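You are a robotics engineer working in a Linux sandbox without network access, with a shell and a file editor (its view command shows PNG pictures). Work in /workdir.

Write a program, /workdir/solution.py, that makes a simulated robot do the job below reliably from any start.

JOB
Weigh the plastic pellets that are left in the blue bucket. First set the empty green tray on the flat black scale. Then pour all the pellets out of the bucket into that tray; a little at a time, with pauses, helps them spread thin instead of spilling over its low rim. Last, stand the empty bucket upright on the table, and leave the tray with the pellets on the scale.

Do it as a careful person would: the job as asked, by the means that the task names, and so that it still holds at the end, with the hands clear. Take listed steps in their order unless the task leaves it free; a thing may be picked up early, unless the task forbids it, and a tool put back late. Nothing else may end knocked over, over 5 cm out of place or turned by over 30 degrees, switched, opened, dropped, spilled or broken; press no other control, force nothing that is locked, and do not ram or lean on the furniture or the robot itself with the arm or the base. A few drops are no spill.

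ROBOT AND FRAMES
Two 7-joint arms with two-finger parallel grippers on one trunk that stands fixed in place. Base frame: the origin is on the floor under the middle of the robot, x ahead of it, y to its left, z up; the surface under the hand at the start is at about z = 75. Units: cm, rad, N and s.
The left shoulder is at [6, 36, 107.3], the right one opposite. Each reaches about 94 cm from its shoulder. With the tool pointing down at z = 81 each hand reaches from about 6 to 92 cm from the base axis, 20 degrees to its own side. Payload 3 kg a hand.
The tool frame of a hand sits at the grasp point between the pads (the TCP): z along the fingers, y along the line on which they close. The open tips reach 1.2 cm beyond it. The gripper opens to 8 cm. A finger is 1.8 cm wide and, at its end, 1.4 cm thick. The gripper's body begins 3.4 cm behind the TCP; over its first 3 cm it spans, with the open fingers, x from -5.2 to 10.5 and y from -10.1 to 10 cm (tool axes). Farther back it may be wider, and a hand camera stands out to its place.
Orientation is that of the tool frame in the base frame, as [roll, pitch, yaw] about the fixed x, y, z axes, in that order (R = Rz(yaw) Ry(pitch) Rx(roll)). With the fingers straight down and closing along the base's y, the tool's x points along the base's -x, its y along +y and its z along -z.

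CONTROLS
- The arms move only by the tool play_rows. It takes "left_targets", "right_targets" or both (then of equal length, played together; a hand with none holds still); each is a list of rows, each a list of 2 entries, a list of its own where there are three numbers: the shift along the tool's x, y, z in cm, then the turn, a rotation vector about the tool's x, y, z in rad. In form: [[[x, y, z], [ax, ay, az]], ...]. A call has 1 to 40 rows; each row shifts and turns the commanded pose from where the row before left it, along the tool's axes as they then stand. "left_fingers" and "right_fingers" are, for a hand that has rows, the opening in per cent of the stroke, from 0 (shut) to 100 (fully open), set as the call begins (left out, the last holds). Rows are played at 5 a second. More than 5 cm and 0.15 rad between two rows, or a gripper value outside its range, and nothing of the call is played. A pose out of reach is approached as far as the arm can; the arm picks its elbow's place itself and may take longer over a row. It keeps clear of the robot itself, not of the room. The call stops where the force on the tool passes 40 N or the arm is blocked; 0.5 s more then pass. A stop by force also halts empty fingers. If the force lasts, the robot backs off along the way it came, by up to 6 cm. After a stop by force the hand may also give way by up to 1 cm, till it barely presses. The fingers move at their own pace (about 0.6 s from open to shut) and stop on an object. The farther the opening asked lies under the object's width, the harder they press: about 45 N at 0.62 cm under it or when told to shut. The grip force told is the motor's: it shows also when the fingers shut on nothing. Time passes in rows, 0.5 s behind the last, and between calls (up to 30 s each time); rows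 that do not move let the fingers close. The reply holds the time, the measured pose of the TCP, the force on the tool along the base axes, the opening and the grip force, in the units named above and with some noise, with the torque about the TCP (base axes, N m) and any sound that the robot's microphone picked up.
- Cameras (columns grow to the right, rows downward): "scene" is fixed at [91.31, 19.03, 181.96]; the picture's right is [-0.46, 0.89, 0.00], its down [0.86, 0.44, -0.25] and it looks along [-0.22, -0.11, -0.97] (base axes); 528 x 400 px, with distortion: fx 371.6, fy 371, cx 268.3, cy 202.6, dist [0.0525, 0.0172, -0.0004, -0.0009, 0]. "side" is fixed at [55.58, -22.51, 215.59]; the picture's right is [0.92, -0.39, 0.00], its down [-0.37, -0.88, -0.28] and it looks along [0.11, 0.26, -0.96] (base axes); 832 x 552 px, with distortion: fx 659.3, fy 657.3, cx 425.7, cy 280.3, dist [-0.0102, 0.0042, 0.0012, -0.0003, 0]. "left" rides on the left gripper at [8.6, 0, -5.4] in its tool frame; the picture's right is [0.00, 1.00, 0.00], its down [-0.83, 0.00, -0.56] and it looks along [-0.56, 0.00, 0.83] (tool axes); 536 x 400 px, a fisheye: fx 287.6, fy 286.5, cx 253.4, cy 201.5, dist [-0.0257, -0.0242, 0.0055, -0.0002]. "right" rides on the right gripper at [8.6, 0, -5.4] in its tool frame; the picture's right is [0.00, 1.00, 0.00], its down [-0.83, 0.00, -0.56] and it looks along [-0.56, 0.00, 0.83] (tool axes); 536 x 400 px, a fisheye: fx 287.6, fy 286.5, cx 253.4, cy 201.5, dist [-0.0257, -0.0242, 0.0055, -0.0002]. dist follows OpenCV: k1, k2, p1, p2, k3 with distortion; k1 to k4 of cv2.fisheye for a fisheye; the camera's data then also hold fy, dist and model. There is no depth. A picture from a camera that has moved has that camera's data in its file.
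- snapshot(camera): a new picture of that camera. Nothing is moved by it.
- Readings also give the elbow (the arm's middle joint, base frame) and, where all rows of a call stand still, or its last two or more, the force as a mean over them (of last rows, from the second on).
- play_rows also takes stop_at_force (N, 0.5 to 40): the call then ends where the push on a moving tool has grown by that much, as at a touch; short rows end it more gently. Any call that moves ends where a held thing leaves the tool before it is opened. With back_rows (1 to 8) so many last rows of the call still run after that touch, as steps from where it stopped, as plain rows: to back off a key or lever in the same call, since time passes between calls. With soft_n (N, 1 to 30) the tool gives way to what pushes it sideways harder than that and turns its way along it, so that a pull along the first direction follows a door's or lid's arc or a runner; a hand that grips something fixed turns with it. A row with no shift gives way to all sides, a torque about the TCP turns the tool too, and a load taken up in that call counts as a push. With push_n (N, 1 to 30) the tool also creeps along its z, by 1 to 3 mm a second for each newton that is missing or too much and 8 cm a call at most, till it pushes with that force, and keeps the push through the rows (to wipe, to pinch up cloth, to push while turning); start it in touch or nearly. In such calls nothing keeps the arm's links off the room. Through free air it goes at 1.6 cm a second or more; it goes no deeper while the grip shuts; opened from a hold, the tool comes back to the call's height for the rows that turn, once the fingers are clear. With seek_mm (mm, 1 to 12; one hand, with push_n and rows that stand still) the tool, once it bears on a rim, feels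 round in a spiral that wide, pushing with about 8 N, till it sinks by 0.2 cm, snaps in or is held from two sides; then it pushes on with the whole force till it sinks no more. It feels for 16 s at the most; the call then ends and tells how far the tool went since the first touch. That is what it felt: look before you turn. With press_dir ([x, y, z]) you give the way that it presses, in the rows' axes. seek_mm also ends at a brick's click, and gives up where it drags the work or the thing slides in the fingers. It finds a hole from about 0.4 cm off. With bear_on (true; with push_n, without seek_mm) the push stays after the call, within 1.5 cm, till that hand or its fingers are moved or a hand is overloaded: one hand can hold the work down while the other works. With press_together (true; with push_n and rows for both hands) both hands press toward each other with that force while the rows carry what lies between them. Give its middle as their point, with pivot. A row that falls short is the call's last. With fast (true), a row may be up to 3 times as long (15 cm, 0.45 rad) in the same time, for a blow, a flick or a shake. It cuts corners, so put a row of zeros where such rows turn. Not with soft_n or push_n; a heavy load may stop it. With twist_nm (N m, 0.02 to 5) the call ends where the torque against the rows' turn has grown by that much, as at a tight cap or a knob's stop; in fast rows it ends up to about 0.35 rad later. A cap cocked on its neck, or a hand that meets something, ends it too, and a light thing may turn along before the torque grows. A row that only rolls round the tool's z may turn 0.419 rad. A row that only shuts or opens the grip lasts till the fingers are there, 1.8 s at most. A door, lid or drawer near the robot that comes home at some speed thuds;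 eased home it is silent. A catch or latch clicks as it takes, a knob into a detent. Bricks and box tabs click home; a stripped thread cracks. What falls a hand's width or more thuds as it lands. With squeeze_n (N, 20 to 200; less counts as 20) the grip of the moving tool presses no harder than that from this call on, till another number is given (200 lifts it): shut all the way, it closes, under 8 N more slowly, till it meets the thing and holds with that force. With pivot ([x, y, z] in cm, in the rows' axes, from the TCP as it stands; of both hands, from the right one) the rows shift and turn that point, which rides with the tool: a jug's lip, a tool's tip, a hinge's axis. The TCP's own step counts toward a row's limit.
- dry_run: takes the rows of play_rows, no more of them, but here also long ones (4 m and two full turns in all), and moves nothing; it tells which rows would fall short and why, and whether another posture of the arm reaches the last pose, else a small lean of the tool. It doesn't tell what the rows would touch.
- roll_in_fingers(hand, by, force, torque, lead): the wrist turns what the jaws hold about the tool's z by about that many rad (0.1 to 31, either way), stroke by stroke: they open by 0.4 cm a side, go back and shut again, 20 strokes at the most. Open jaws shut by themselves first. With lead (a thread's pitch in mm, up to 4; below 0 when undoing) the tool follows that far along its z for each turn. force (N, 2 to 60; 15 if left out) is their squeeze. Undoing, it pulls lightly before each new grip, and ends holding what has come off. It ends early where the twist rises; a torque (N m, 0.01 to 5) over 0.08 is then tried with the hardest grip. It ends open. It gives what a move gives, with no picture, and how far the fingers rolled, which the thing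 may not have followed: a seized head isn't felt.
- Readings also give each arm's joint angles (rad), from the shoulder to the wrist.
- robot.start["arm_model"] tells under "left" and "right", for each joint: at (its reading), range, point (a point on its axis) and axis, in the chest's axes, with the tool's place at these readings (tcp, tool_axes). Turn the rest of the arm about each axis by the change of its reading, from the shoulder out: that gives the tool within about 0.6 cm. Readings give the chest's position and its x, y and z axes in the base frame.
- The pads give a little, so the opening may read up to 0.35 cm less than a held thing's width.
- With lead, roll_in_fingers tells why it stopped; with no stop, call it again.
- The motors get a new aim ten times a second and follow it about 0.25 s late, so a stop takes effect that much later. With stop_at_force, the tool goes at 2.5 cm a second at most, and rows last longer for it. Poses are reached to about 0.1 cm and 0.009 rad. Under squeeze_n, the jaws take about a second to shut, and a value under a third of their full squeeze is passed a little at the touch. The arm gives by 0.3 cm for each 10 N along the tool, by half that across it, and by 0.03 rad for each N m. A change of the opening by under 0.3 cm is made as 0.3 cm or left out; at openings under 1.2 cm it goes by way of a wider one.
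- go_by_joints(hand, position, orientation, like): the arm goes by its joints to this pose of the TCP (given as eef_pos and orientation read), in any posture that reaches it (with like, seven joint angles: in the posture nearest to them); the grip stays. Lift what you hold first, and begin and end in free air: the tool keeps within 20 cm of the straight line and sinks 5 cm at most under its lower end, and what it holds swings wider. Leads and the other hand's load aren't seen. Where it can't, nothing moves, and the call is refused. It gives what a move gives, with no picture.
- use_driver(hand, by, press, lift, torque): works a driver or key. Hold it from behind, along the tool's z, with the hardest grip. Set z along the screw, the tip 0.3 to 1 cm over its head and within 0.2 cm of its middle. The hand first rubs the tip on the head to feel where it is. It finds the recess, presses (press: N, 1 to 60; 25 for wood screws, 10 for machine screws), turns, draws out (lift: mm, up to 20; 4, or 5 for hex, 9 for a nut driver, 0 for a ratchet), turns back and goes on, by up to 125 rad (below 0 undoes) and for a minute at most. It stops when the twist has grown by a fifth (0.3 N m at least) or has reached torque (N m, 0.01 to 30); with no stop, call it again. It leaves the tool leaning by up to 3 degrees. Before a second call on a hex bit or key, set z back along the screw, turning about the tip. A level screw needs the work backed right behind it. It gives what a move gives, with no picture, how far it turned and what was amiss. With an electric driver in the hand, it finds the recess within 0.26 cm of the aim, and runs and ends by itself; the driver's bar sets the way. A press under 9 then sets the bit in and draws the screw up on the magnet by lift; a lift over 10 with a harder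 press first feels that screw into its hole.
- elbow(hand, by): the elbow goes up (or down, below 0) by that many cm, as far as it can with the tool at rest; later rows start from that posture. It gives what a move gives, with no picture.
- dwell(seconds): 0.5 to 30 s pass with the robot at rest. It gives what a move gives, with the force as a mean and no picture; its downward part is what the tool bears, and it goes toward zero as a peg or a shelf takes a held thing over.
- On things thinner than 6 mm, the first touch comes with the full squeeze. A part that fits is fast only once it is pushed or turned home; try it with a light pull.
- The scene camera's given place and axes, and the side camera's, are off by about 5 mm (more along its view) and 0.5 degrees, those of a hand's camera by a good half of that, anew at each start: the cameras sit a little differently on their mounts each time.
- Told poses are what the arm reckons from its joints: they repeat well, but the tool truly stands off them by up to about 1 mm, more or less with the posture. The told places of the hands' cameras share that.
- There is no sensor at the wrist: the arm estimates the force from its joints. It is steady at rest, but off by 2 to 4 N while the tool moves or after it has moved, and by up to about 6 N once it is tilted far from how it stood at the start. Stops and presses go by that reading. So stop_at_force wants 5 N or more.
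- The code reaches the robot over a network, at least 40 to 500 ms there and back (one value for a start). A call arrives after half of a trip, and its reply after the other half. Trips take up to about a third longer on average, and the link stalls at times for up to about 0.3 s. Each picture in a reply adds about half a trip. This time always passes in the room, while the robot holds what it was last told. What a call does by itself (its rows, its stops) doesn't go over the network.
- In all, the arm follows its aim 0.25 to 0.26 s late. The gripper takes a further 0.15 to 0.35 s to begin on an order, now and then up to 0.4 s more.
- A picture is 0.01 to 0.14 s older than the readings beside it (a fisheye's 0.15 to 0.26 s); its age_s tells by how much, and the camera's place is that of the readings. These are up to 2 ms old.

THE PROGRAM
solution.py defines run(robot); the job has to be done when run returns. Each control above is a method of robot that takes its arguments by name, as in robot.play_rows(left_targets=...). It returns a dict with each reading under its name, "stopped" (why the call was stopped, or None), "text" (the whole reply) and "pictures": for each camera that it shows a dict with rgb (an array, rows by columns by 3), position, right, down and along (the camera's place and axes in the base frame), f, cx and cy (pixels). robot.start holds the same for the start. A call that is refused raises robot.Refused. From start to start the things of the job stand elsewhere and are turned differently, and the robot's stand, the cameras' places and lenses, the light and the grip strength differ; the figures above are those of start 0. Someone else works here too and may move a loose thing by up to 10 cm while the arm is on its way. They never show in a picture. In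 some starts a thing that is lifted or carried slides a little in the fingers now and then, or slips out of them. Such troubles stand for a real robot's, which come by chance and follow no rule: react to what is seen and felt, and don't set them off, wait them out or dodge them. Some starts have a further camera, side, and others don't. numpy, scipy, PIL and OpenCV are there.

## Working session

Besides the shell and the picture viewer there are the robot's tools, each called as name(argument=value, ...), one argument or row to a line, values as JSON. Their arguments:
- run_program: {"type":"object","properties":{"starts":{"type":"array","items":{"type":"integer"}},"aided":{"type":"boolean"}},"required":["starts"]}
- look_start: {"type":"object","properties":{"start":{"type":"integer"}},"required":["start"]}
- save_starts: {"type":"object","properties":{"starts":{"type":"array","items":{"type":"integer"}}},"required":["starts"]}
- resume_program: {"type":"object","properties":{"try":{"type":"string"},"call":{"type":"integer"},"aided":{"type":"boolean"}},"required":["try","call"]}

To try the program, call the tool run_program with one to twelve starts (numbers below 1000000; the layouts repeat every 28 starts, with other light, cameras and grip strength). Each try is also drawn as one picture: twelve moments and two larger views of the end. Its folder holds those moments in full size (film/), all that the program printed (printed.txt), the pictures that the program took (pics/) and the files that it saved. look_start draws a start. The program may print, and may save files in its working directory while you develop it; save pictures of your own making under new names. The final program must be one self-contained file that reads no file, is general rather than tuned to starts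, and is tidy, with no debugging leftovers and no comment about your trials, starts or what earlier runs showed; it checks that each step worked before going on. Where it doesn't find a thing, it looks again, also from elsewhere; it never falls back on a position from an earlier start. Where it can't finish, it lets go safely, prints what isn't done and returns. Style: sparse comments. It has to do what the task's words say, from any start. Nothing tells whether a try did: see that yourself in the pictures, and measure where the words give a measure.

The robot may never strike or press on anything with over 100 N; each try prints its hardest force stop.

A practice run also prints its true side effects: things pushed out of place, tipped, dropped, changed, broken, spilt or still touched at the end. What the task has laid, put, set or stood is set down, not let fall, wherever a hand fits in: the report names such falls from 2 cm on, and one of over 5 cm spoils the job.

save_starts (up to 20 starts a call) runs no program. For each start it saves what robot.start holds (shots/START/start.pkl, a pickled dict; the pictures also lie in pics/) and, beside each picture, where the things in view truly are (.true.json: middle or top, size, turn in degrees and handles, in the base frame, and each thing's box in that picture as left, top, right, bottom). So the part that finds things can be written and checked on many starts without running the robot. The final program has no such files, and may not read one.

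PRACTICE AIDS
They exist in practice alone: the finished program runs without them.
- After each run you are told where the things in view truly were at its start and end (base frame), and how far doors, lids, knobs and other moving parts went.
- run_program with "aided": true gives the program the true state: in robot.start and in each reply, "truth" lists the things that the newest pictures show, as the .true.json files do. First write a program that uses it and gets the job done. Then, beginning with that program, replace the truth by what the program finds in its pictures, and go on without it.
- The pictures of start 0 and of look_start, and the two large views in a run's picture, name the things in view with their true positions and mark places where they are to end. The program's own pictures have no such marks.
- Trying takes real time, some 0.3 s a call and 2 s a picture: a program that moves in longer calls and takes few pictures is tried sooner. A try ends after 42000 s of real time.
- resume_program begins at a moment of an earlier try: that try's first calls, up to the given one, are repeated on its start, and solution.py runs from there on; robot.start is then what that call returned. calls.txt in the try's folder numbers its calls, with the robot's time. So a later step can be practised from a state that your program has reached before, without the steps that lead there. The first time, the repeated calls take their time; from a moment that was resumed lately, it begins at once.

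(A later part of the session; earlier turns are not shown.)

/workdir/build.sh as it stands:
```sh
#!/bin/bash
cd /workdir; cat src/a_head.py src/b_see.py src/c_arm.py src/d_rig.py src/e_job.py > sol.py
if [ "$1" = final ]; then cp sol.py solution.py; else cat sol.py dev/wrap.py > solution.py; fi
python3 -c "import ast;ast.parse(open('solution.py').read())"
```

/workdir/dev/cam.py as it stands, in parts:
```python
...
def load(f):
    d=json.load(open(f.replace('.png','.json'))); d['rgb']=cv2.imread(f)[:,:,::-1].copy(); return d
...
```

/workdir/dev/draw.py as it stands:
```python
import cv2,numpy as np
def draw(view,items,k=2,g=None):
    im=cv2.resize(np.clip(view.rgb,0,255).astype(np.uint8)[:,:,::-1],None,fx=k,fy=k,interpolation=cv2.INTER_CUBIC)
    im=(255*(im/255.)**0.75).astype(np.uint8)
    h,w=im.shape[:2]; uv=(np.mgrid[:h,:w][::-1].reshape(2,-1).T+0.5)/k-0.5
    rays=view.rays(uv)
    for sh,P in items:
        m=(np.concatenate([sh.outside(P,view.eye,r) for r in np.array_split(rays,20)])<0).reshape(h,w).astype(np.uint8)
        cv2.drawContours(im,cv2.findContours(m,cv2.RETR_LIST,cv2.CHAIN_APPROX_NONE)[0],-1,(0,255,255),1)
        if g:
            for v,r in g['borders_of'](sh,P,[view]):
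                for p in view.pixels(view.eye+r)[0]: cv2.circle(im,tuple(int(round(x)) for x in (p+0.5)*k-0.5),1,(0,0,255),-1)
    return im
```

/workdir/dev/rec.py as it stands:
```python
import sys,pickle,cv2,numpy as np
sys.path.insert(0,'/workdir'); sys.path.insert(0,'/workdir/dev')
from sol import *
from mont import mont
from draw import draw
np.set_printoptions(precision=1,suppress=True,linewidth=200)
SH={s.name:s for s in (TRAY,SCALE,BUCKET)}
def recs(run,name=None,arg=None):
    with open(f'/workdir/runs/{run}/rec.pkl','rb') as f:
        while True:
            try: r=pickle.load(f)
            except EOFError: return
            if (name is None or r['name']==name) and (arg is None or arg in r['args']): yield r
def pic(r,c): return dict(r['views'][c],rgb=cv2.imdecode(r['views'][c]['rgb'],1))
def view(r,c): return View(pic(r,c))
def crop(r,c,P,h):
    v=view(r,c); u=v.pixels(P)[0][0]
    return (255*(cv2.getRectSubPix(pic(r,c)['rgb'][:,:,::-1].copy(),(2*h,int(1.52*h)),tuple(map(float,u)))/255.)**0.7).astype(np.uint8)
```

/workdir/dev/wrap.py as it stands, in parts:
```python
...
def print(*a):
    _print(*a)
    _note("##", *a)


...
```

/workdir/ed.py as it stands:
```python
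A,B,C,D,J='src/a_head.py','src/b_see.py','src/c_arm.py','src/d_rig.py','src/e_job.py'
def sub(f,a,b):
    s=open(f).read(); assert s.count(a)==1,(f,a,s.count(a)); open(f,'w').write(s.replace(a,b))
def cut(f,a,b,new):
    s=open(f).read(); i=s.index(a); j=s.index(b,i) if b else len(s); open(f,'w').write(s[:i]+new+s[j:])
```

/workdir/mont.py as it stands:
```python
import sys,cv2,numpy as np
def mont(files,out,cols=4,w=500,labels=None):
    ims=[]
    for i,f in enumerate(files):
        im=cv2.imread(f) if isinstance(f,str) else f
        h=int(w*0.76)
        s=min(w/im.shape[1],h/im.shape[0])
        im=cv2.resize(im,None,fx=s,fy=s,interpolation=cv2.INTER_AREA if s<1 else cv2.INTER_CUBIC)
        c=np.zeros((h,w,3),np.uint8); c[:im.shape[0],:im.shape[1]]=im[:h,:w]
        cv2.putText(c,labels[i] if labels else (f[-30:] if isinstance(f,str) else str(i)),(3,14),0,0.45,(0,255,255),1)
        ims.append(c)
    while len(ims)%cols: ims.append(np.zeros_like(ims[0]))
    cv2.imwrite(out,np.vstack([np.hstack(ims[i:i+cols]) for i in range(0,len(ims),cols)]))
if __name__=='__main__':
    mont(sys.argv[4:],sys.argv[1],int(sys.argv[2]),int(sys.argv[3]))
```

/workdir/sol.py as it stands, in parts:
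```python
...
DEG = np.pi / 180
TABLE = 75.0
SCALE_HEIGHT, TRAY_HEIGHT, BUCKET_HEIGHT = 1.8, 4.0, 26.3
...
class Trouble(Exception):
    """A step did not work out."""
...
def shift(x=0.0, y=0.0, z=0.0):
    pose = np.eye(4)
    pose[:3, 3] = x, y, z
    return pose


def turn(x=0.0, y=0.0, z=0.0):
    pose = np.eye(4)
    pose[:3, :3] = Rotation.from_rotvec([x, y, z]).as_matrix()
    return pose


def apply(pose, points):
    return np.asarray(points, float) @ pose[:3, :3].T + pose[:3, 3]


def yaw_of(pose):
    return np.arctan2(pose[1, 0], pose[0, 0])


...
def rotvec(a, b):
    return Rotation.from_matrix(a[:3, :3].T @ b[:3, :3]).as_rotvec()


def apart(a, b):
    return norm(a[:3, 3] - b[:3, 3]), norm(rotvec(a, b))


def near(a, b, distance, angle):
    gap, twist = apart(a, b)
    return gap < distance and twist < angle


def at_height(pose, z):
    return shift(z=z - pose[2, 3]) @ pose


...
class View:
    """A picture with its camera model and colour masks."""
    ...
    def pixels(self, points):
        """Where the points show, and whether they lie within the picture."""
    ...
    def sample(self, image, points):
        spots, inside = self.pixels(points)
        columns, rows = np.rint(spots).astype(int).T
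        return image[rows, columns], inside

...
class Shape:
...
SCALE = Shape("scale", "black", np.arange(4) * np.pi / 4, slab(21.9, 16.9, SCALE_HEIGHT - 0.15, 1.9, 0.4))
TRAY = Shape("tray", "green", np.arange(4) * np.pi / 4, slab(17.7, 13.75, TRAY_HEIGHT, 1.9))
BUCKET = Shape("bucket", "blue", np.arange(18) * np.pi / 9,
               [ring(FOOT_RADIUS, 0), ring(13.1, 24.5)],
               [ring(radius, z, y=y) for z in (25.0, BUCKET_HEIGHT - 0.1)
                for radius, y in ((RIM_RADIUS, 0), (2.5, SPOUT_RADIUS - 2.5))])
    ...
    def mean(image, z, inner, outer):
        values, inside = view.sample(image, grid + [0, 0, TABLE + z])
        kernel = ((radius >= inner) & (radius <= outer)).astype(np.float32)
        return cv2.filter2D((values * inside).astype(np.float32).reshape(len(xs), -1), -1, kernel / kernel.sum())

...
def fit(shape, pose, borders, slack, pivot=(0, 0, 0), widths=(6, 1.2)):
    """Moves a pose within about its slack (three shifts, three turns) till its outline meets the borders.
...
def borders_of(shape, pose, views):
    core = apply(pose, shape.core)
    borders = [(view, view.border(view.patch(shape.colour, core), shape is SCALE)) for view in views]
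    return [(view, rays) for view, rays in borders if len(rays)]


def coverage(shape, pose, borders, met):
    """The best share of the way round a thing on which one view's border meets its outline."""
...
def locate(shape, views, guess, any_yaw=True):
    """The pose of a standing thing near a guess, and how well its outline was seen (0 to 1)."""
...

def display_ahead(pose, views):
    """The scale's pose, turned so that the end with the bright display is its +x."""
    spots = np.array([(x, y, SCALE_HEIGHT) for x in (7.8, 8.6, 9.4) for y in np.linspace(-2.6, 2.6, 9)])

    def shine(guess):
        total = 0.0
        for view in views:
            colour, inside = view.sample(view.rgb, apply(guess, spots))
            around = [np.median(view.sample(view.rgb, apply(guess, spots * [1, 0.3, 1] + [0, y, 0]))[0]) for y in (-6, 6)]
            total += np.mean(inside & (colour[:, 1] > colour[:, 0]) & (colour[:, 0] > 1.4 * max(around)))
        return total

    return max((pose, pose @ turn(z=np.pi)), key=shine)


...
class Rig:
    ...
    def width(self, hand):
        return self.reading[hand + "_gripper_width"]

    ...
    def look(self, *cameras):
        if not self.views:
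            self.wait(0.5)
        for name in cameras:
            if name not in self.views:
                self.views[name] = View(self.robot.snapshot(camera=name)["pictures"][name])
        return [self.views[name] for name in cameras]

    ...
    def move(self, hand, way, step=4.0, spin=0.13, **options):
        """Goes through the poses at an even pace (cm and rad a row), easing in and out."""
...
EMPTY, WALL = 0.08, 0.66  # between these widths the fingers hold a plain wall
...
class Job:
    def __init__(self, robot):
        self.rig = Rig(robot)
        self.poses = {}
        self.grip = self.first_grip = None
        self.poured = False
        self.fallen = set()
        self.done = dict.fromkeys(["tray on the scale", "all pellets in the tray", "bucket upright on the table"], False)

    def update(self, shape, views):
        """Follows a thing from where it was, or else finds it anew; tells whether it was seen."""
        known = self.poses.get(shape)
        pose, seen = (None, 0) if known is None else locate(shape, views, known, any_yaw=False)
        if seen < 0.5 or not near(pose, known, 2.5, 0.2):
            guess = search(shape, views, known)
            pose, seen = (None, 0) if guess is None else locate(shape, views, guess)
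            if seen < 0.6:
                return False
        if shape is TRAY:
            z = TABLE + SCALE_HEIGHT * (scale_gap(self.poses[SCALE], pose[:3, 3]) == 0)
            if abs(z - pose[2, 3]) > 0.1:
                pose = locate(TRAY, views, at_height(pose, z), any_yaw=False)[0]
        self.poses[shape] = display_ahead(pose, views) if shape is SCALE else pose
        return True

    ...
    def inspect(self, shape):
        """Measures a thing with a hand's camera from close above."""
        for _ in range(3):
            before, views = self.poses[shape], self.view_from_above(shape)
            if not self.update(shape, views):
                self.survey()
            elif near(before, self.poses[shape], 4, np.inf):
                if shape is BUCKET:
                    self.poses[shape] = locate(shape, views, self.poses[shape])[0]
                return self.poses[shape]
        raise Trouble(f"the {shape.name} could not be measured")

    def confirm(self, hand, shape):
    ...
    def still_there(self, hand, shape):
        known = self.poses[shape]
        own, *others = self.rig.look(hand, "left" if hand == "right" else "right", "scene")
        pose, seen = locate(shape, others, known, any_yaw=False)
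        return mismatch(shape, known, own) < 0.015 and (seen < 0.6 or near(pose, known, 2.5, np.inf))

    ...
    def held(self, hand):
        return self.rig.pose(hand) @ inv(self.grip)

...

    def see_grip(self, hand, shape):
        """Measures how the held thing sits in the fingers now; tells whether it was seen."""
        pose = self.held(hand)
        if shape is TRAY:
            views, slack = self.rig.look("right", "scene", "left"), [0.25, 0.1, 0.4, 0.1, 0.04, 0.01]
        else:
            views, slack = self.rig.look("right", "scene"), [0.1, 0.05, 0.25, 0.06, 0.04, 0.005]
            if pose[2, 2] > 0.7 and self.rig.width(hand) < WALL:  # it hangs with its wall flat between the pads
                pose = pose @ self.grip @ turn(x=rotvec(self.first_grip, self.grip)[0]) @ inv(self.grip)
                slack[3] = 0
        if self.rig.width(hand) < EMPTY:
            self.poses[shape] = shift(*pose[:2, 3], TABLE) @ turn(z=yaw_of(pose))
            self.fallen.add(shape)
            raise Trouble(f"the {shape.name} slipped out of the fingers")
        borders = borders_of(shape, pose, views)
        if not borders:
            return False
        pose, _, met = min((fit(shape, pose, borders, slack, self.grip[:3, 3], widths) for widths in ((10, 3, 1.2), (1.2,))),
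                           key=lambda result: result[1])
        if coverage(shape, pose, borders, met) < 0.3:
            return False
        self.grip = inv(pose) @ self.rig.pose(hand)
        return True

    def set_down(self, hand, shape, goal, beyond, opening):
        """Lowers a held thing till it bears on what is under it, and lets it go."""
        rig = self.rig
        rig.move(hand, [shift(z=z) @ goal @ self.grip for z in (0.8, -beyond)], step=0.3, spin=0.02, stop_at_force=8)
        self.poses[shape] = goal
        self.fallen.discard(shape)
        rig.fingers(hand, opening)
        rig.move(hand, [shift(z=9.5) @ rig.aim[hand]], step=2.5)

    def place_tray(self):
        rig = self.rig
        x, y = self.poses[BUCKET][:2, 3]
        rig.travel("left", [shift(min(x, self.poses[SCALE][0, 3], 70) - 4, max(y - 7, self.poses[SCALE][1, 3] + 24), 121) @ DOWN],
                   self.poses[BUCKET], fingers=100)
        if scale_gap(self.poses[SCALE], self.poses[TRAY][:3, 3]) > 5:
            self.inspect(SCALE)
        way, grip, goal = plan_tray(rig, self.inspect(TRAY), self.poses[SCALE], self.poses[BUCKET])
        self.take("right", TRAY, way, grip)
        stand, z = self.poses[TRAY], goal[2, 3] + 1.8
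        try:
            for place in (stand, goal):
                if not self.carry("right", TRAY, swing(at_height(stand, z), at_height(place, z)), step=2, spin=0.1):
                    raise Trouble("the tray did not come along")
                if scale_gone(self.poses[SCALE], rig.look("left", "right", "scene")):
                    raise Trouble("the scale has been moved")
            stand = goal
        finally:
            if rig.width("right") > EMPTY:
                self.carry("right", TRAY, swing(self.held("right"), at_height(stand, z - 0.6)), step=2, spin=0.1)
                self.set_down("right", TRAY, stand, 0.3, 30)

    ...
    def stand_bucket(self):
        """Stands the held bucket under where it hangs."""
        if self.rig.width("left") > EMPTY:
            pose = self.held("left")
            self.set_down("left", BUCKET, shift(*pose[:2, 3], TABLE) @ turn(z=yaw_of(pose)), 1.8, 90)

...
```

```bash
cd /workdir && cat > /tmp/e.py <<'E'
from ed import *
sub(J,'''        self.grip = self.first_grip = None
''','''        self.grip = self.first_grip = self.tray_look = None
''')
cut(J,'''    def see_grip(self''','''        borders = borders_of(shape, pose, views)
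        if not borders:
            return False''','''    def tray_has_slid(self):
        """Whether the held tray looks different from before to the hand that holds it."""
        before, self.tray_look = self.tray_look, self.rig.look("right")[0].masks["green"]
        return np.mean(self.tray_look != before) > 0.04

    def see_grip(self, hand, shape):
        """Measures how the held thing sits in the fingers now; tells whether it was seen."""
        pose = self.held(hand)
        own = self.rig.look("right")
        if self.rig.width(hand) < EMPTY:
            self.poses[shape] = shift(*pose[:2, 3], TABLE) @ turn(z=yaw_of(pose))
            self.fallen.add(shape)
            raise Trouble(f"the {shape.name} slipped out of the fingers")
        if shape is TRAY:
            if np.mean(own[0].masks["green"] != self.tray_look) < 0.04:
                return True
            self.tray_look = own[0].masks["green"]
            views, slack = own + self.rig.look("scene", "left"), [0.25, 0.1, 0.4, 0.04, 0.04, 0.01]
        else:
            views, slack = own + self.rig.look("scene"), [0.1, 0.05, 0.25, 0.06, 0.04, 0.005]
            if pose[2, 2] > 0.7 and self.rig.width(hand) < WALL:  # it hangs with its wall flat between the pads
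                pose = pose @ self.grip @ turn(x=rotvec(self.first_grip, self.grip)[0]) @ inv(self.grip)
                slack[3] = 0
''')
cut(J,'''    def tray_has_slid''','''    def see_grip''','')
sub(J,'''def set_down(self, hand, shape, goal, beyond, opening):''','''def set_down(self, hand, shape, goal, opening):''')
sub(J,'''        rig = self.rig
        rig.move(hand, [shift(z=z) @ goal''','''        rig, beyond = self.rig, 0.3 if self.grip is self.first_grip else 1.8
        rig.move(hand, [shift(z=z) @ goal''')
sub(J,'TRAY, stand, 0.3, 30)','TRAY, stand, 30)')
sub(J,'yaw_of(pose)), 1.8, 90)','yaw_of(pose)), 90)')
sub(J,'''        stand, z = self.poses[TRAY], goal[2, 3] + 1.8
''','''        self.tray_look = rig.look("right")[0].masks["green"]
        stand, z = self.poses[TRAY], goal[2, 3] + 2.4
''')
sub(J,'at_height(stand, z - 0.6)','at_height(stand, z - 1)')
sub(J,'near(pose, known, 2.5, np.inf))','near(pose, known, 3.5, np.inf))')
sub(J,'display_ahead(pose, views) if','display_ahead(pose, views, known) if')
sub(B,'''def display_ahead(pose, views):
    """The scale's pose, turned so that the end with the bright display is its +x."""''','''def display_ahead(pose, views, known):
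    """The scale's pose, turned so that the bright display is at its +x; where that is hidden, as known."""''')
sub(B,'''        total = 0.0
''','''        total = 0.0 if known is None else 0.15 * guess[:3, 0] @ known[:3, 0]
''')
sub(B,'''            total += np.mean(inside & (colour''','''            inside &= ~view.sample(view.masks["green"], apply(guess, spots))[0]
            total += np.mean(inside & (colour''')
E
python3 -c "import sys;sys.path.insert(0,'.');exec(open('/tmp/e.py').read())" && ./build.sh && ls dev shots | head -100; grep -l display_ahead dev/*.py
```

```text
dev:
base.py
c1.py
c2.py
c3.py
c4.py
cam.py
common.py
draw.py
e1.py
e2.py
e3.py
e4.py
g1.py
g2.py
g3.py
h1.py
h2.py
h3.py
h4.py
h5.py
held.pkl
inj1.py
k1.py
k2.py
o1.py
o2.py
o3.py
p1.py
p2.py
rec.py
wrap.py

shots:
0
1
10
11
12
13
14
15
16
17
18
19
2
20
21
22
23
24
25
26
27
28
29
3
30
31
32
33
34
35
36
37
38
39
4
5
6
7
8
9
```

```bash
cd /workdir && python3 - <<'E'
from ed import *
sub(J,'[0.25, 0.1, 0.4, 0.04, 0.04, 0.01]','[0.2, 0.2, 0.4, 0.05, 0.05, 0.01]')
E
./build.sh; cat dev/common.py | head -40; cat > dev/h6.py <<'E'
from rec import *
import glob,json,os
from PIL import Image
R=pickle.load(open('/workdir/dev/held.pkl','rb'))
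last=None;o=[]
for r in R:
    t=r['truth']['finished parts tray']
    if last is None or last['run']!=r['run'] or r['n']-last['n']>8: g=r['grip']
    elif not (r['run']=='015_start47' and r['n']>100): last=r; continue
    last=r
    V=[view(r,c) for c in ('right','scene','left')]
    pose=r['hands']['right']@inv(g)
    B=borders_of(TRAY,pose,V)
    p,_,met=min((fit(TRAY,pose,B,[0.2,0.2,0.4,0.05,0.05,0.01],g[:3,3],w) for w in ((10,3,1.2),(1.2,))),key=lambda x:x[1])
    e=(apply(p,[0,0,2])-t['centre'])
    o.append(f"{'*' if r['n']>100 else ''}{e[2]:+.1f}/{apart(p,pose)[1]/DEG:.0f}")
print(*o)
spots = np.array([(x, y, SCALE_HEIGHT) for x in (7.8, 8.6, 9.4) for y in np.linspace(-2.6, 2.6, 9)])
def shine(view,guess):
    colour, inside = view.sample(view.rgb, apply(guess, spots))
    around = [np.median(view.sample(view.rgb, apply(guess, spots * [1, 0.3, 1] + [0, y, 0]))[0]) for y in (-6, 6)]
    g=~view.sample(view.masks["green"], apply(guess, spots))[0]
    a=inside & (colour[:, 1] > colour[:, 0]) & (colour[:, 0] > 1.4 * max(around))
    return a.mean(),(a&g).mean()
for run in sorted(glob.glob('/workdir/runs/01[4-6]*')):
    run=os.path.basename(run)
    for r in recs(run,'tray_in_place'):
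        if 'right' in r['views'] and r['n']>0:
            v=view(r,'right'); s=r['poses']['scale']
            print(np.array([shine(v,s),shine(v,s@turn(z=np.pi))]).ravel(),end=' '); break
E
python3 dev/h6.py
```

```text
import json,pickle,glob,numpy as np
def start(s):
    d=pickle.load(open(f'/workdir/shots/{s}/start.pkl','rb')); T={}
    for f in glob.glob(f'/workdir/shots/{s}/pics/*.true.json'):
        for t in json.load(open(f))['things']: T[t['name']]=t
    return d,T
def truth(T,g):
    shift,turn=g['shift'],g['turn']
    f=lambda n,dy=0: shift(*T[n]['centre'][:2],T[n]['foot_top_z'][0])@turn(z=np.radians(T[n]['yaw']+dy))
    return f('finished parts tray'),f('pellet scale',-90),f('bucket')
-0.1/4 -0.6/2 -1.7/15 -0.4/7 -0.3/3 -0.9/1 -0.9/3 -0.9/3 -1.0/4 -0.5/10 -0.2/3 -1.4/2 *-0.7/4 *+0.3/7 *+0.2/8 -0.8/2 -0.6/6 +0.0/4 -0.5/6 -1.1/2 -1.1/3 -1.3/1 -1.0/2 -1.1/2 -0.4/2 -1.2/3 -0.2/1 -1.2/3 +0.2/2 -0.5/6 -0.7/7 -1.2/5 -0.9/3 -1.2/1 -0.9/3 -0.3/3 -1.0/3 -0.4/8 -1.2/3 -0.5/6 -1.2/3 -1.4/3 +0.1/2 +0.1/1
[0.1 0.1 0.  0. ] [0.9 0.9 0.  0. ] [0.9 0.9 0.  0. ] [0. 0. 0. 0.] [0. 0. 0. 0.] [0.8 0.8 0.  0. ] [0. 0. 0. 0.] [0.8 0.8 0.  0. ] [0. 0. 0. 0.] [1. 1. 0. 0.] [0. 0. 0. 0.] [0.9 0.6 0.  0. ] [0.6 0.3 0.  0. ] [0. 0. 0. 0.] [1.  1.  0.6 0.6] [1.  1.  0.3 0.3] [0. 0. 0. 0.] [0. 0. 0. 0.] [0. 0. 0. 0.] [0. 0. 0. 0.] [0. 0. 0. 0.] [0. 0. 0. 0.] [0.9 0.9 0.  0. ] [0.9 0.9 0.  0. ] [0.4 0.4 0.  0. ] [0. 0. 0. 0.] [0.9 0.9 0.  0. ] [0. 0. 0. 0.] [1.  0.6 0.  0. ] [0. 0. 0. 0.] 
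```

```bash
cd /workdir && python3 - <<'E'
from ed import *
sub(B,'''def display_ahead(pose, views, known):
    """The scale's pose, turned so that the bright display is at its +x; where that is hidden, as known."""''','''def display_ahead(pose, views):
    """The scale's pose, turned so that the end with the bright display is its +x."""''')
sub(B,'''        total = 0.0 if known is None else 0.15 * guess[:3, 0] @ known[:3, 0]
''','''        total = 0.0
''')
sub(B,'''            inside &= ~view.sample(view.masks["green"], apply(guess, spots))[0]
''','')
sub(J,'''        self.poses[shape] = display_ahead(pose, views, known) if shape is SCALE else pose
''','''        if shape is SCALE:
            pose = display_ahead(pose, views) if known is None else pose @ turn(z=np.pi * (pose[:3, 0] @ known[:3, 0] < 0))
        self.poses[shape] = pose
''')
sub(J,'''                    self.poses[shape] = locate(shape, views, self.poses[shape])[0]
''','''                    self.poses[shape] = locate(shape, views, self.poses[shape])[0]
                if shape is SCALE:
                    self.poses[shape] = display_ahead(self.poses[shape], views)
''')
E
./build.sh; cat dev/p1.py; cat pl.sh
```

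```text
import sys,time; sys.path.insert(0,'dev'); sys.path.insert(0,'.')
from common import *
from sol import *
np.set_printoptions(precision=1,suppress=True,linewidth=200)
class Fake:
    class Refused(Exception): pass
    def __init__(s,d):
        s.start=d; s.r=dict(d); s.arms={h:Arm(d,h) for h in('left','right')}
    def play_rows(s,**k):
        h='left' if 'left_targets' in k else 'right'; q=np.array([s.r[h+'_joint angles']])
        T=shift(*s.r[h+'_eef_pos']); T[:3,:3]=Rotation.from_euler('xyz',s.r[h+'_orientation']).as_matrix()
        assert len(k[h+'_targets'])<=40
        for d,w in k[h+'_targets']:
            assert norm(d)<5 and norm(w)<0.15,(d,w)
            T=T@shift(*d)@turn(*w); q,_=s.arms[h].solve(q,T[None])
        R,p,_=s.arms[h].forward(q); s.r=dict(s.r); s.r[h+'_joint angles']=q[0]; s.r[h+'_eef_pos']=p[0,7]; s.r[h+'_orientation']=Rotation.from_matrix(R[0]).as_euler('xyz'); return s.r
    def go_by_joints(s,**k): raise Trouble('joints')
def test(s,jit=None):
    d,T=start(s); tray,scale,B=truth(T,globals()); t0=time.time()
    if jit: tray,scale,B=jit(tray,scale,B)
    j=Job(Fake(d)); rig=j.rig; rig.look=lambda *a:None; j.poses={TRAY:tray,SCALE:scale,BUCKET:B}; o=[s,scale[:2,3],B[:2,3],round(yaw_of(B)/DEG)]
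    try:
        j.view_from_above(BUCKET); j.view_from_above(TRAY)
        way,grip,goal=plan_tray(rig,tray,scale,B); o+=['|',grip[:3,3],round(np.arccos(-grip[2,2])/DEG),round(yaw_of(goal)/DEG)]
        assert rig.move('right',way+[tray@grip]+[p@grip for p in swing(tray,goal)]+[shift(z=9.5)@goal@grip]),'tray'
        j.poses[TRAY]=goal; j.view_from_above(TRAY)
        for _ in range(3):
            plan=plan_pour(rig,B,goal,scale)
            if plan: break
            way,g,st=plan_turn(rig,B,scale); o+=['TURN',g[:3,3],st[:2,3],round(yaw_of(st)/DEG)]
            assert rig.move('left',way+[p@g for p in [B]+swing(B,st)]+[shift(z=9.5)@st@g]),'turn'; B=j.poses[BUCKET]=st; j.view_from_above(BUCKET)
        (way,stand,lw,yaw,pull),room=plan; o+=['|',stand[:2,3]-B[:2,3],round(yaw/DEG),pull]
        W=watching_poses(goal,yaw,room); rig.travel('right',W,B); o+=['watch',len(W),rig.aim['right'][:3,3],rig.aim['right'][:3,2],rig.joints('right')]
        j.view_from_above(TRAY)
    except (Trouble,AssertionError,TypeError) as e: o+=['FAIL',repr(e)]
    print(*o,round(time.time()-t0),flush=True)
if __name__=='__main__':
    for s in range(int(sys.argv[1]),28,2): test(s)
(python3 dev/p1.py 0 > /tmp/o1 & python3 dev/p1.py 1 > /tmp/o2; wait; sort -n /tmp/o1 /tmp/o2 | sed -E 's/^([0-9]+) [^|]*\|[^]]*\] -?[0-9]+ -?[0-9]+/\1:/; s/ watch ([0-9]+) [^F]*/ w\1 /' | tr -s ' ' | tr '\n' ';')
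```

run_program(
  starts=[47,17,65,66,67,68,70,71],
  aided=true,
)

```text
start 47: the program ran to its end; ended at 316 s after 304 calls; force stops 0; side effects: none; picture: runs/019_start47/film.png
truly, at the start (base frame, cm): finished parts tray middle [63.0, -23.0, 77.0], turned 0.0 degrees; pellet scale middle [68.9, 7.6, 75.9], turned 6.0 degrees; bucket middle [65.0, 35.0, 88.2], turned 0.0 degrees; aisle row first table top top [134.0, 7.0, 75.0], turned 0.0 degrees; bucket handle middle [65.0, 21.7, 98.8], turned to 93.0 degrees (shut 93.0, open -93.0); pellet scale tare button middle [75.2, -0.4, 76.9], slid to -0.0 (shut 0.0, open 0.2)
truly, at the end (base frame, cm): finished parts tray middle [68.9, 9.2, 78.8], turned 95.0 degrees; pellet scale middle [68.9, 7.6, 75.9], turned 6.0 degrees; bucket middle [62.4, 35.2, 88.2], turned 0.0 degrees; aisle row first table top top [134.0, 7.0, 75.0], turned 0.0 degrees; bucket handle middle [62.4, 21.9, 98.8], turned to 93.0 degrees (shut 93.0, open -93.0); pellet scale tare button middle [75.2, -0.4, 76.9], slid to -0.0 (shut 0.0, open 0.2)
truly, parts that move: bucket handle turns from 93 (shut) to -93 (open) degrees: 93 at the start, 83.4 to 93 on the way, 93 at the end; pellet scale tare button slides from 0 (shut) to 2 (open) mm: -0 at the start, -0 to -0 on the way, -0 at the end
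Starting over: the bucket has slid down to its rim
Starting over: the bucket has slid down to its rim
Done.

start 17: the program ran to its end; ended at 334 s after 244 calls; force stops 0; side effects: none; picture: runs/019_start17/film.png
truly, at the start (base frame, cm): finished parts tray middle [68.0, -23.0, 77.0], turned 0.0 degrees; pellet scale middle [68.2, 8.2, 75.9], turned 0.0 degrees; bucket middle [56.6, 37.1, 88.2], turned -170.0 degrees; aisle row first table top top [139.0, 7.0, 75.0], turned 0.0 degrees; bucket handle middle [54.2, 50.2, 98.8], turned to 93.0 degrees (shut 93.0, open -93.0)
truly, at the end (base frame, cm): finished parts tray middle [68.1, 10.3, 78.8], turned 90.0 degrees; pellet scale middle [68.2, 8.2, 75.9], turned 0.0 degrees; bucket middle [55.4, 37.2, 88.2], turned 0.0 degrees; aisle row first table top top [139.0, 7.0, 75.0], turned 0.0 degrees; bucket handle middle [55.5, 23.9, 98.8], turned to 93.0 degrees (shut 93.0, open -93.0); pellet scale tare button middle [73.7, -0.4, 76.9], slid to -0.0 (shut 0.0, open 0.2)
truly, parts that move: bucket handle turns from 93 (shut) to -93 (open) degrees: 93 at the start, 87.6 to 93 on the way, 93 at the end; pellet scale tare button slides from 0 (shut) to 2 (open) mm: -0 at the start, -0 to -0 on the way, -0 at the end
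Starting over: the fingers met something at the tray
Done.

start 65: the program ran to its end; ended at 256 s after 201 calls; force stops 0; side effects: none; picture: runs/019_start65/film.png
truly, at the start (base frame, cm): finished parts tray middle [73.0, -28.0, 77.0], turned 0.0 degrees; pellet scale middle [77.9, 1.3, 75.9], turned -103.0 degrees; bucket middle [59.1, 28.1, 88.2], turned 4.0 degrees; aisle row first table top top [144.0, 2.0, 75.0], turned 0.0 degrees; bucket handle middle [60.0, 14.9, 98.8], turned to 93.0 degrees (shut 93.0, open -93.0); pellet scale tare button middle [68.3, -2.2, 76.9], slid to -0.0 (shut 0.0, open 0.2)
truly, at the end (base frame, cm): finished parts tray middle [79.7, 0.7, 78.8], turned -13.0 degrees; pellet scale middle [77.9, 1.3, 75.9], turned -103.0 degrees; bucket middle [58.5, 28.4, 88.2], turned 0.0 degrees; aisle row first table top top [144.0, 2.0, 75.0], turned 0.0 degrees; pellet scale tare button middle [68.3, -2.2, 76.9], slid to -0.0 (shut 0.0, open 0.2); bucket handle middle [58.5, 15.2, 98.8], turned to 93.0 degrees (shut 93.0, open -93.0)
truly, parts that move: bucket handle turns from 93 (shut) to -93 (open) degrees: 93 at the start, 86.8 to 93 on the way, 93 at the end; pellet scale tare button slides from 0 (shut) to 2 (open) mm: -0 at the start, -0 to -0 on the way, -0 at the end
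Done.

start 66: the program ran to its end; ended at 71 s after 45 calls; force stops 0; side effects: none; picture: runs/019_start66/film.png
truly, at the start (base frame, cm): finished parts tray middle [68.0, -23.0, 77.0], turned 0.0 degrees; pellet scale middle [55.5, 1.9, 75.9], turned 16.0 degrees; bucket middle [70.0, 35.0, 88.2], turned 0.0 degrees; aisle row first table top top [139.0, 7.0, 75.0], turned 0.0 degrees; bucket handle middle [70.0, 21.7, 98.8], turned to 93.0 degrees (shut 93.0, open -93.0); pellet scale tare button middle [63.1, -4.9, 76.9], slid to -0.0 (shut 0.0, open 0.2)
truly, at the end (base frame, cm): finished parts tray middle [54.9, 3.4, 78.8], turned 106.0 degrees; pellet scale middle [55.5, 1.9, 75.9], turned 16.0 degrees; bucket middle [70.0, 35.0, 88.2], turned 0.0 degrees; aisle row first table top top [139.0, 7.0, 75.0], turned 0.0 degrees; pellet scale tare button middle [63.1, -4.9, 76.9], slid to -0.0 (shut 0.0, open 0.2); bucket handle middle [70.0, 21.7, 98.8], turned to 93.0 degrees (shut 93.0, open -93.0)
truly, parts that move: bucket handle turns from 93 (shut) to -93 (open) degrees: 93 at the start, 93 to 93 on the way, 93 at the end; pellet scale tare button slides from 0 (shut) to 2 (open) mm: -0 at the start, -0 to -0 on the way, -0 at the end
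Starting over: the bucket could not be measured
Starting over: the bucket could not be measured
Starting over: the bucket could not be measured
Starting over: the bucket could not be measured
Starting over: the bucket could not be measured
Starting over: the bucket could not be measured
Starting over: the bucket could not be measured
Starting over: the bucket could not be measured
Starting over: the bucket could not be measured
Starting over: the bucket could not be measured
Not done: all pellets in the tray; bucket upright on the table

start 67: the program ran to its end; ended at 227 s after 217 calls; force stops 0; side effects: none; picture: runs/019_start67/film.png
truly, at the start (base frame, cm): finished parts tray middle [73.0, -23.0, 77.0], turned 0.0 degrees; pellet scale middle [59.9, 5.5, 75.9], turned -20.0 degrees; bucket middle [62.4, 46.4, 88.2], turned -6.0 degrees; aisle row first table top top [144.0, 7.0, 75.0], turned 0.0 degrees; bucket handle middle [61.0, 33.2, 98.8], turned to 93.0 degrees (shut 93.0, open -93.0); pellet scale tare button middle [62.1, -4.5, 76.9], slid to -0.0 (shut 0.0, open 0.2)
truly, at the end (base frame, cm): finished parts tray middle [60.2, 7.4, 78.8], turned 70.0 degrees; pellet scale middle [59.9, 5.5, 75.9], turned -20.0 degrees; bucket middle [62.5, 47.4, 88.2], turned 1.0 degrees; aisle row first table top top [144.0, 7.0, 75.0], turned 0.0 degrees; pellet scale tare button middle [62.1, -4.5, 76.9], slid to -0.0 (shut 0.0, open 0.2); bucket handle middle [62.7, 34.2, 98.8], turned to 93.0 degrees (shut 93.0, open -93.0)
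truly, parts that move: bucket handle turns from 93 (shut) to -93 (open) degrees: 93 at the start, 83.8 to 93 on the way, 93 at the end; pellet scale tare button slides from 0 (shut) to 2 (open) mm: -0 at the start, -0 to -0 on the way, -0 at the end
Starting over: the fingers met something at the tray
Done.

start 68: the program ran to its end; ended at 319 s after 217 calls; force stops 0; side effects: none; picture: runs/019_start68/film.png
truly, at the start (base frame, cm): finished parts tray middle [63.0, -28.0, 77.0], turned 0.0 degrees; pellet scale middle [77.8, 1.7, 75.9], turned -103.0 degrees; bucket middle [65.0, 30.0, 88.2], turned 0.0 degrees; aisle row first table top top [134.0, 2.0, 75.0], turned 0.0 degrees; bucket handle middle [65.0, 16.7, 98.8], turned to 93.0 degrees (shut 93.0, open -93.0); pellet scale tare button middle [68.2, -1.8, 76.9], slid to -0.0 (shut 0.0, open 0.2)
truly, at the end (base frame, cm): finished parts tray middle [79.3, 1.4, 78.8], turned -13.0 degrees; pellet scale middle [77.8, 1.7, 75.9], turned -102.0 degrees; bucket middle [63.4, 30.2, 88.2], turned 1.0 degrees; aisle row first table top top [134.0, 2.0, 75.0], turned 0.0 degrees; bucket handle middle [63.5, 16.9, 98.8], turned to 93.0 degrees (shut 93.0, open -93.0); pellet scale tare button middle [68.2, -1.8, 76.9], slid to -0.0 (shut 0.0, open 0.2)
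truly, parts that move: bucket handle turns from 93 (shut) to -93 (open) degrees: 93 at the start, 87.1 to 93 on the way, 93 at the end; pellet scale tare button slides from 0 (shut) to 2 (open) mm: -0 at the start, -0 to -0 on the way, -0 at the end
Starting over: the fingers met something at the tray
Done.

start 70: the program ran to its end; ended at 252 s after 216 calls; force stops 0; side effects: none; picture: runs/019_start70/film.png
truly, at the start (base frame, cm): finished parts tray middle [68.0, -23.0, 77.0], turned 0.0 degrees; pellet scale middle [82.0, 6.6, 75.9], turned 5.0 degrees; bucket middle [70.0, 35.0, 88.2], turned 0.0 degrees; aisle row first table top top [139.0, 7.0, 75.0], turned 0.0 degrees; bucket handle middle [70.0, 21.7, 98.8], turned to 93.0 degrees (shut 93.0, open -93.0)
truly, at the end (base frame, cm): finished parts tray middle [81.8, 7.9, 78.8], turned 99.0 degrees; pellet scale middle [82.0, 6.6, 75.9], turned 5.0 degrees; bucket middle [69.5, 35.4, 88.2], turned 0.0 degrees; aisle row first table top top [139.0, 7.0, 75.0], turned 0.0 degrees; bucket handle middle [69.4, 22.1, 98.8], turned to 93.0 degrees (shut 93.0, open -93.0); pellet scale tare button middle [88.2, -1.5, 76.9], slid to -0.0 (shut 0.0, open 0.2)
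truly, parts that move: bucket handle turns from 93 (shut) to -93 (open) degrees: 93 at the start, 87.5 to 93 on the way, 93 at the end; pellet scale tare button slides from 0 (shut) to 2 (open) mm: -0 at the start, -0 to -0 on the way, -0 at the end
Starting over: the tray is no longer where it was
Done.

start 71: the program ran to its end; ended at 266 s after 221 calls; force stops 0; side effects: none; picture: runs/019_start71/film.png
truly, at the start (base frame, cm): finished parts tray middle [68.0, -28.0, 77.0], turned 0.0 degrees; pellet scale middle [50.3, -0.9, 75.9], turned 3.0 degrees; bucket middle [70.0, 30.0, 88.2], turned 0.0 degrees; aisle row first table top top [139.0, 2.0, 75.0], turned 0.0 degrees; bucket handle middle [70.0, 16.7, 98.8], turned to 93.0 degrees (shut 93.0, open -93.0); pellet scale tare button middle [56.2, -9.3, 76.9], slid to -0.0 (shut 0.0, open 0.2)
truly, at the end (base frame, cm): finished parts tray middle [50.5, 0.7, 78.8], turned 92.0 degrees; pellet scale middle [50.3, -0.9, 75.9], turned 3.0 degrees; bucket middle [69.3, 30.1, 88.2], turned 0.0 degrees; aisle row first table top top [139.0, 2.0, 75.0], turned 0.0 degrees; pellet scale tare button middle [56.2, -9.3, 76.9], slid to -0.0 (shut 0.0, open 0.2); bucket handle middle [69.3, 16.8, 98.8], turned to 93.0 degrees (shut 93.0, open -93.0)
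truly, parts that move: bucket handle turns from 93 (shut) to -93 (open) degrees: 93 at the start, 86.6 to 93 on the way, 93 at the end; pellet scale tare button slides from 0 (shut) to 2 (open) mm: -0 at the start, -0 to -0 on the way, -0 at the end
Starting over: the tray is no longer where it was
Done.
```

```bash
cd /workdir && sed -n 1,30p runs/019_start66/notes.txt | cut -c1-170; ls runs/019_start66/pics | tail -12; cat > dev/h7.py <<'E'
from rec import *
import json,glob
def load(f):
    j=json.load(open(f[:-4]+'.json')); j['rgb']=cv2.imread(f)[:,:,::-1]; return j
if __name__=='__main__':
    f=sorted(glob.glob('/workdir/runs/019_start66/pics/*left.png'))[-1]
    p=load(f); v=View(p)
    k=shift(70,35,75)
    B=borders_of(BUCKET,k,[v]); pose,_,met=fit(BUCKET,k,B,(10,10,0,0,0,1))
    im=p['rgb'][:,:,::-1].copy()
    for u,m in zip(v.pixels(v.eye+B[0][1]*10)[0],met[0]): cv2.circle(im,tuple(np.rint(u).astype(int)),1,(255,255,255) if m else (0,0,255),-1)
    mk=np.dstack([v.masks['blue'],v.masks['green'],v.wood]).astype(np.uint8)*255
    print(pose[:3,3],coverage(BUCKET,pose,B,met))
    mont([im,mk],'/workdir/v/a.png',2,700)
E
python3 dev/h7.py
```

```text
[0 0s] update: scale [55.4  1.9 75.9] yaw -74 tilt 0.0 ERR [-0.1 -0.   0. ] -0 tilt 0 cov 0.96
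[0 0s] update: tray [ 68.  -23.3  77. ] yaw 0 tilt 0.0 ERR [ 0.  -0.3  0. ] 0 tilt 0 cov 1.0
[0 0s] update: bucket [70.2 35.2 88.2] yaw 1 tilt 0.0 ERR [0.2 0.2 0. ] 1 tilt 0 cov 1.0
[4 7s] update: scale [55.7  1.7 75.9] yaw -74 tilt 0.0 ERR [ 0.2 -0.2  0. ] 0 tilt 0 cov 1.0
[7 12s] update: tray [ 68.1 -23.3  77. ] yaw 0 tilt 0.0 ERR [ 0.1 -0.3  0. ] 0 tilt 0 cov 1.0
[7 12s] plan_tray: [ 0.  -6.8  2. ] [-1.  0. -0.] goal yaw 106
[10 16s] confirm: tray [ 68.1 -23.4  77. ] yaw 0 tilt 0.0 ERR [ 0.1 -0.4  0. ] 0 tilt 0 cov 0.96
[15 23s] mismatch: 0.000
[18 31s] take: tray [ 68.1 -23.4  77. ] yaw 0 tilt 0.0 ERR [0.1 0.  0. ] 0 tilt 0 w 0.3 g 22.2
[25 36s] see_grip: tray [ 67.9 -23.8  79.2] yaw 0 tilt 1.0 ERR [-0.1 -0.3  0.4] 0 tilt 1 cov 0.96 w 0.26 grip [ 0.2 -6.5  3.9]
[28 45s] see_grip: tray [55.3  3.4 81.2] yaw 106 tilt 0.2 ERR [0.4 0.  0.5] -0 tilt 1 cov 0.96 w 0.26 grip [ 0.2 -6.5  3.9]
[33 50s] see_grip: tray [55.3  3.4 80.1] yaw 106 tilt 0.2 ERR [ 0.4 -0.   0.4] 0 tilt 1 cov 0.96 w 0.26 grip [ 0.2 -6.5  3.9]
  !![34] stopped in row 8 (right hand): the force on the tool changed by as much as was asked; the commanded pose now l
[40 65s] update: tray [54.8  3.  78.8] yaw 106 tilt 0.0 ERR [-0.1 -0.4  0. ] 0 tilt 0 cov 1.0
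[43 69s] update: bucket unseen cov 0.0
[45 69s] update: tray [54.9  3.2 78.8] yaw 106 tilt 0.0 ERR [-0.  -0.2  0. ] 0 tilt 0 cov 1.0
[45 69s] update: bucket [70.  35.1 88.2] yaw 1 tilt 0.0 ERR [0.  0.1 0. ] 1 tilt 0 cov 0.79
[45 69s] update: bucket unseen cov 0.0
[45 69s] update: tray [54.9  3.2 78.8] yaw 106 tilt 0.0 ERR [-0.  -0.2  0. ] 0 tilt 0 cov 1.0
[45 69s] update: bucket [70.  35.1 88.2] yaw 1 tilt 0.0 ERR [0.  0.1 0. ] 1 tilt 0 cov 0.79
[45 69s] update: bucket unseen cov 0.0
[45 69s] update: tray [54.9  3.2 78.8] yaw 106 tilt 0.0 ERR [-0.  -0.2  0. ] 0 tilt 0 cov 1.0
[45 69s] update: bucket [70.  35.1 88.2] yaw 1 tilt 0.0 ERR [0.  0.1 0. ] 1 tilt 0 cov 0.79
## Starting over: the bucket could not be measured
[45 69s] update: tray [54.9  3.2 78.8] yaw 106 tilt 0.0 ERR [-0.  -0.2  0. ] 0 tilt 0 cov 1.0
[45 69s] update: bucket [70.  35.1 88.2] yaw 1 tilt 0.0 ERR [0.  0.1 0. ] 1 tilt 0 cov 0.79
[45 69s] update: tray [54.8  3.  78.8] yaw 106 tilt 0.0 ERR [-0.1 -0.4  0. ] 0 tilt 0 cov 1.0
[45 69s] update: bucket unseen cov 0.0
[45 69s] update: tray [54.9  3.2 78.8] yaw 106 tilt 0.0 ERR [-0.  -0.2  0. ] 0 tilt 0 cov 1.0
[45 69s] update: bucket [70.  35.1 88.2] yaw 1 tilt 0.0 ERR [0.  0.1 0. ] 1 tilt 0 cov 0.79
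036_scene.json
036_scene.png
039_right.json
039_right.png
048_right.json
048_right.png
052_left.json
052_left.png
053_right.json
053_right.png
054_scene.json
054_scene.png
[70.  35.1 75. ] 0.0
```

View /workdir/v/a.png

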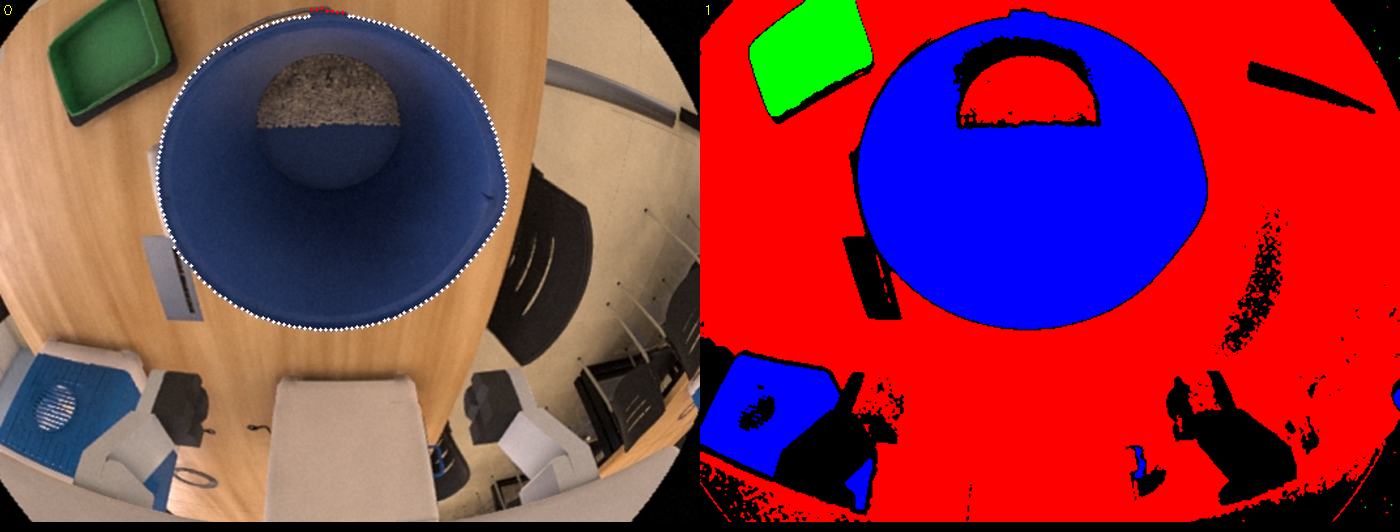

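save_starts(
  starts=[66,500,501,502,503,504,505,506,507,508,509,510,511,512,513,514,515,516,517,518],
)

```text
shots/66: start.pkl, pics/000_scene.true.json, pics/000_right.true.json, pics/000_left.true.json, pics/000_side.true.json
shots/500: start.pkl, pics/000_scene.true.json, pics/000_right.true.json, pics/000_left.true.json, pics/000_side.true.json
shots/501: start.pkl, pics/000_scene.true.json, pics/000_right.true.json, pics/000_left.true.json, pics/000_side.true.json
shots/502: start.pkl, pics/000_scene.true.json, pics/000_right.true.json, pics/000_left.true.json, pics/000_side.true.json
shots/503: start.pkl, pics/000_scene.true.json, pics/000_right.true.json, pics/000_left.true.json, pics/000_side.true.json
shots/504: start.pkl, pics/000_scene.true.json, pics/000_right.true.json, pics/000_left.true.json, pics/000_side.true.json
shots/505: start.pkl, pics/000_scene.true.json, pics/000_right.true.json, pics/000_left.true.json, pics/000_side.true.json
shots/506: start.pkl, pics/000_scene.true.json, pics/000_right.true.json, pics/000_left.true.json, pics/000_side.true.json
shots/507: start.pkl, pics/000_scene.true.json, pics/000_right.true.json, pics/000_left.true.json, pics/000_side.true.json
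shots/508: start.pkl, pics/000_scene.true.json, pics/000_right.true.json, pics/000_left.true.json, pics/000_side.true.json
shots/509: start.pkl, pics/000_scene.true.json, pics/000_right.true.json, pics/000_left.true.json, pics/000_side.true.json
shots/510: start.pkl, pics/000_scene.true.json, pics/000_right.true.json, pics/000_left.true.json, pics/000_side.true.json
shots/511: start.pkl, pics/000_scene.true.json, pics/000_right.true.json, pics/000_left.true.json, pics/000_side.true.json
shots/512: start.pkl, pics/000_scene.true.json, pics/000_right.true.json, pics/000_left.true.json, pics/000_side.true.json
shots/513: start.pkl, pics/000_scene.true.json, pics/000_right.true.json, pics/000_left.true.json, pics/000_side.true.json
shots/514: start.pkl, pics/000_scene.true.json, pics/000_right.true.json, pics/000_left.true.json, pics/000_side.true.json
shots/515: start.pkl, pics/000_scene.true.json, pics/000_right.true.json, pics/000_left.true.json, pics/000_side.true.json
shots/516: start.pkl, pics/000_scene.true.json, pics/000_right.true.json, pics/000_left.true.json, pics/000_side.true.json
shots/517: start.pkl, pics/000_scene.true.json, pics/000_right.true.json, pics/000_left.true.json, pics/000_side.true.json
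shots/518: start.pkl, pics/000_scene.true.json, pics/000_right.true.json, pics/000_left.true.json, pics/000_side.true.json
```

save_starts(
  starts=[519,520,521,522,523,524,525,526,527,528,529,530,531,532,533,534,535,536,537,538],
)

```text
shots/519: start.pkl, pics/000_scene.true.json, pics/000_right.true.json, pics/000_left.true.json, pics/000_side.true.json
shots/520: start.pkl, pics/000_scene.true.json, pics/000_right.true.json, pics/000_left.true.json, pics/000_side.true.json
shots/521: start.pkl, pics/000_scene.true.json, pics/000_right.true.json, pics/000_left.true.json, pics/000_side.true.json
shots/522: start.pkl, pics/000_scene.true.json, pics/000_right.true.json, pics/000_left.true.json, pics/000_side.true.json
shots/523: start.pkl, pics/000_scene.true.json, pics/000_right.true.json, pics/000_left.true.json, pics/000_side.true.json
shots/524: start.pkl, pics/000_scene.true.json, pics/000_right.true.json, pics/000_left.true.json, pics/000_side.true.json
shots/525: start.pkl, pics/000_scene.true.json, pics/000_right.true.json, pics/000_left.true.json, pics/000_side.true.json
shots/526: start.pkl, pics/000_scene.true.json, pics/000_right.true.json, pics/000_left.true.json, pics/000_side.true.json
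shots/527: start.pkl, pics/000_scene.true.json, pics/000_right.true.json, pics/000_left.true.json, pics/000_side.true.json
shots/528: start.pkl, pics/000_scene.true.json, pics/000_right.true.json, pics/000_left.true.json, pics/000_side.true.json
shots/529: start.pkl, pics/000_scene.true.json, pics/000_right.true.json, pics/000_left.true.json, pics/000_side.true.json
shots/530: start.pkl, pics/000_scene.true.json, pics/000_right.true.json, pics/000_left.true.json, pics/000_side.true.json
shots/531: start.pkl, pics/000_scene.true.json, pics/000_right.true.json, pics/000_left.true.json, pics/000_side.true.json
shots/532: start.pkl, pics/000_scene.true.json, pics/000_right.true.json, pics/000_left.true.json, pics/000_side.true.json
shots/533: start.pkl, pics/000_scene.true.json, pics/000_right.true.json, pics/000_left.true.json, pics/000_side.true.json
shots/534: start.pkl, pics/000_scene.true.json, pics/000_right.true.json, pics/000_left.true.json, pics/000_side.true.json
shots/535: start.pkl, pics/000_scene.true.json, pics/000_right.true.json, pics/000_left.true.json, pics/000_side.true.json
shots/536: start.pkl, pics/000_scene.true.json, pics/000_right.true.json, pics/000_left.true.json, pics/000_side.true.json
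shots/537: start.pkl, pics/000_scene.true.json, pics/000_right.true.json, pics/000_left.true.json, pics/000_side.true.json
shots/538: start.pkl, pics/000_scene.true.json, pics/000_right.true.json, pics/000_left.true.json, pics/000_side.true.json
```

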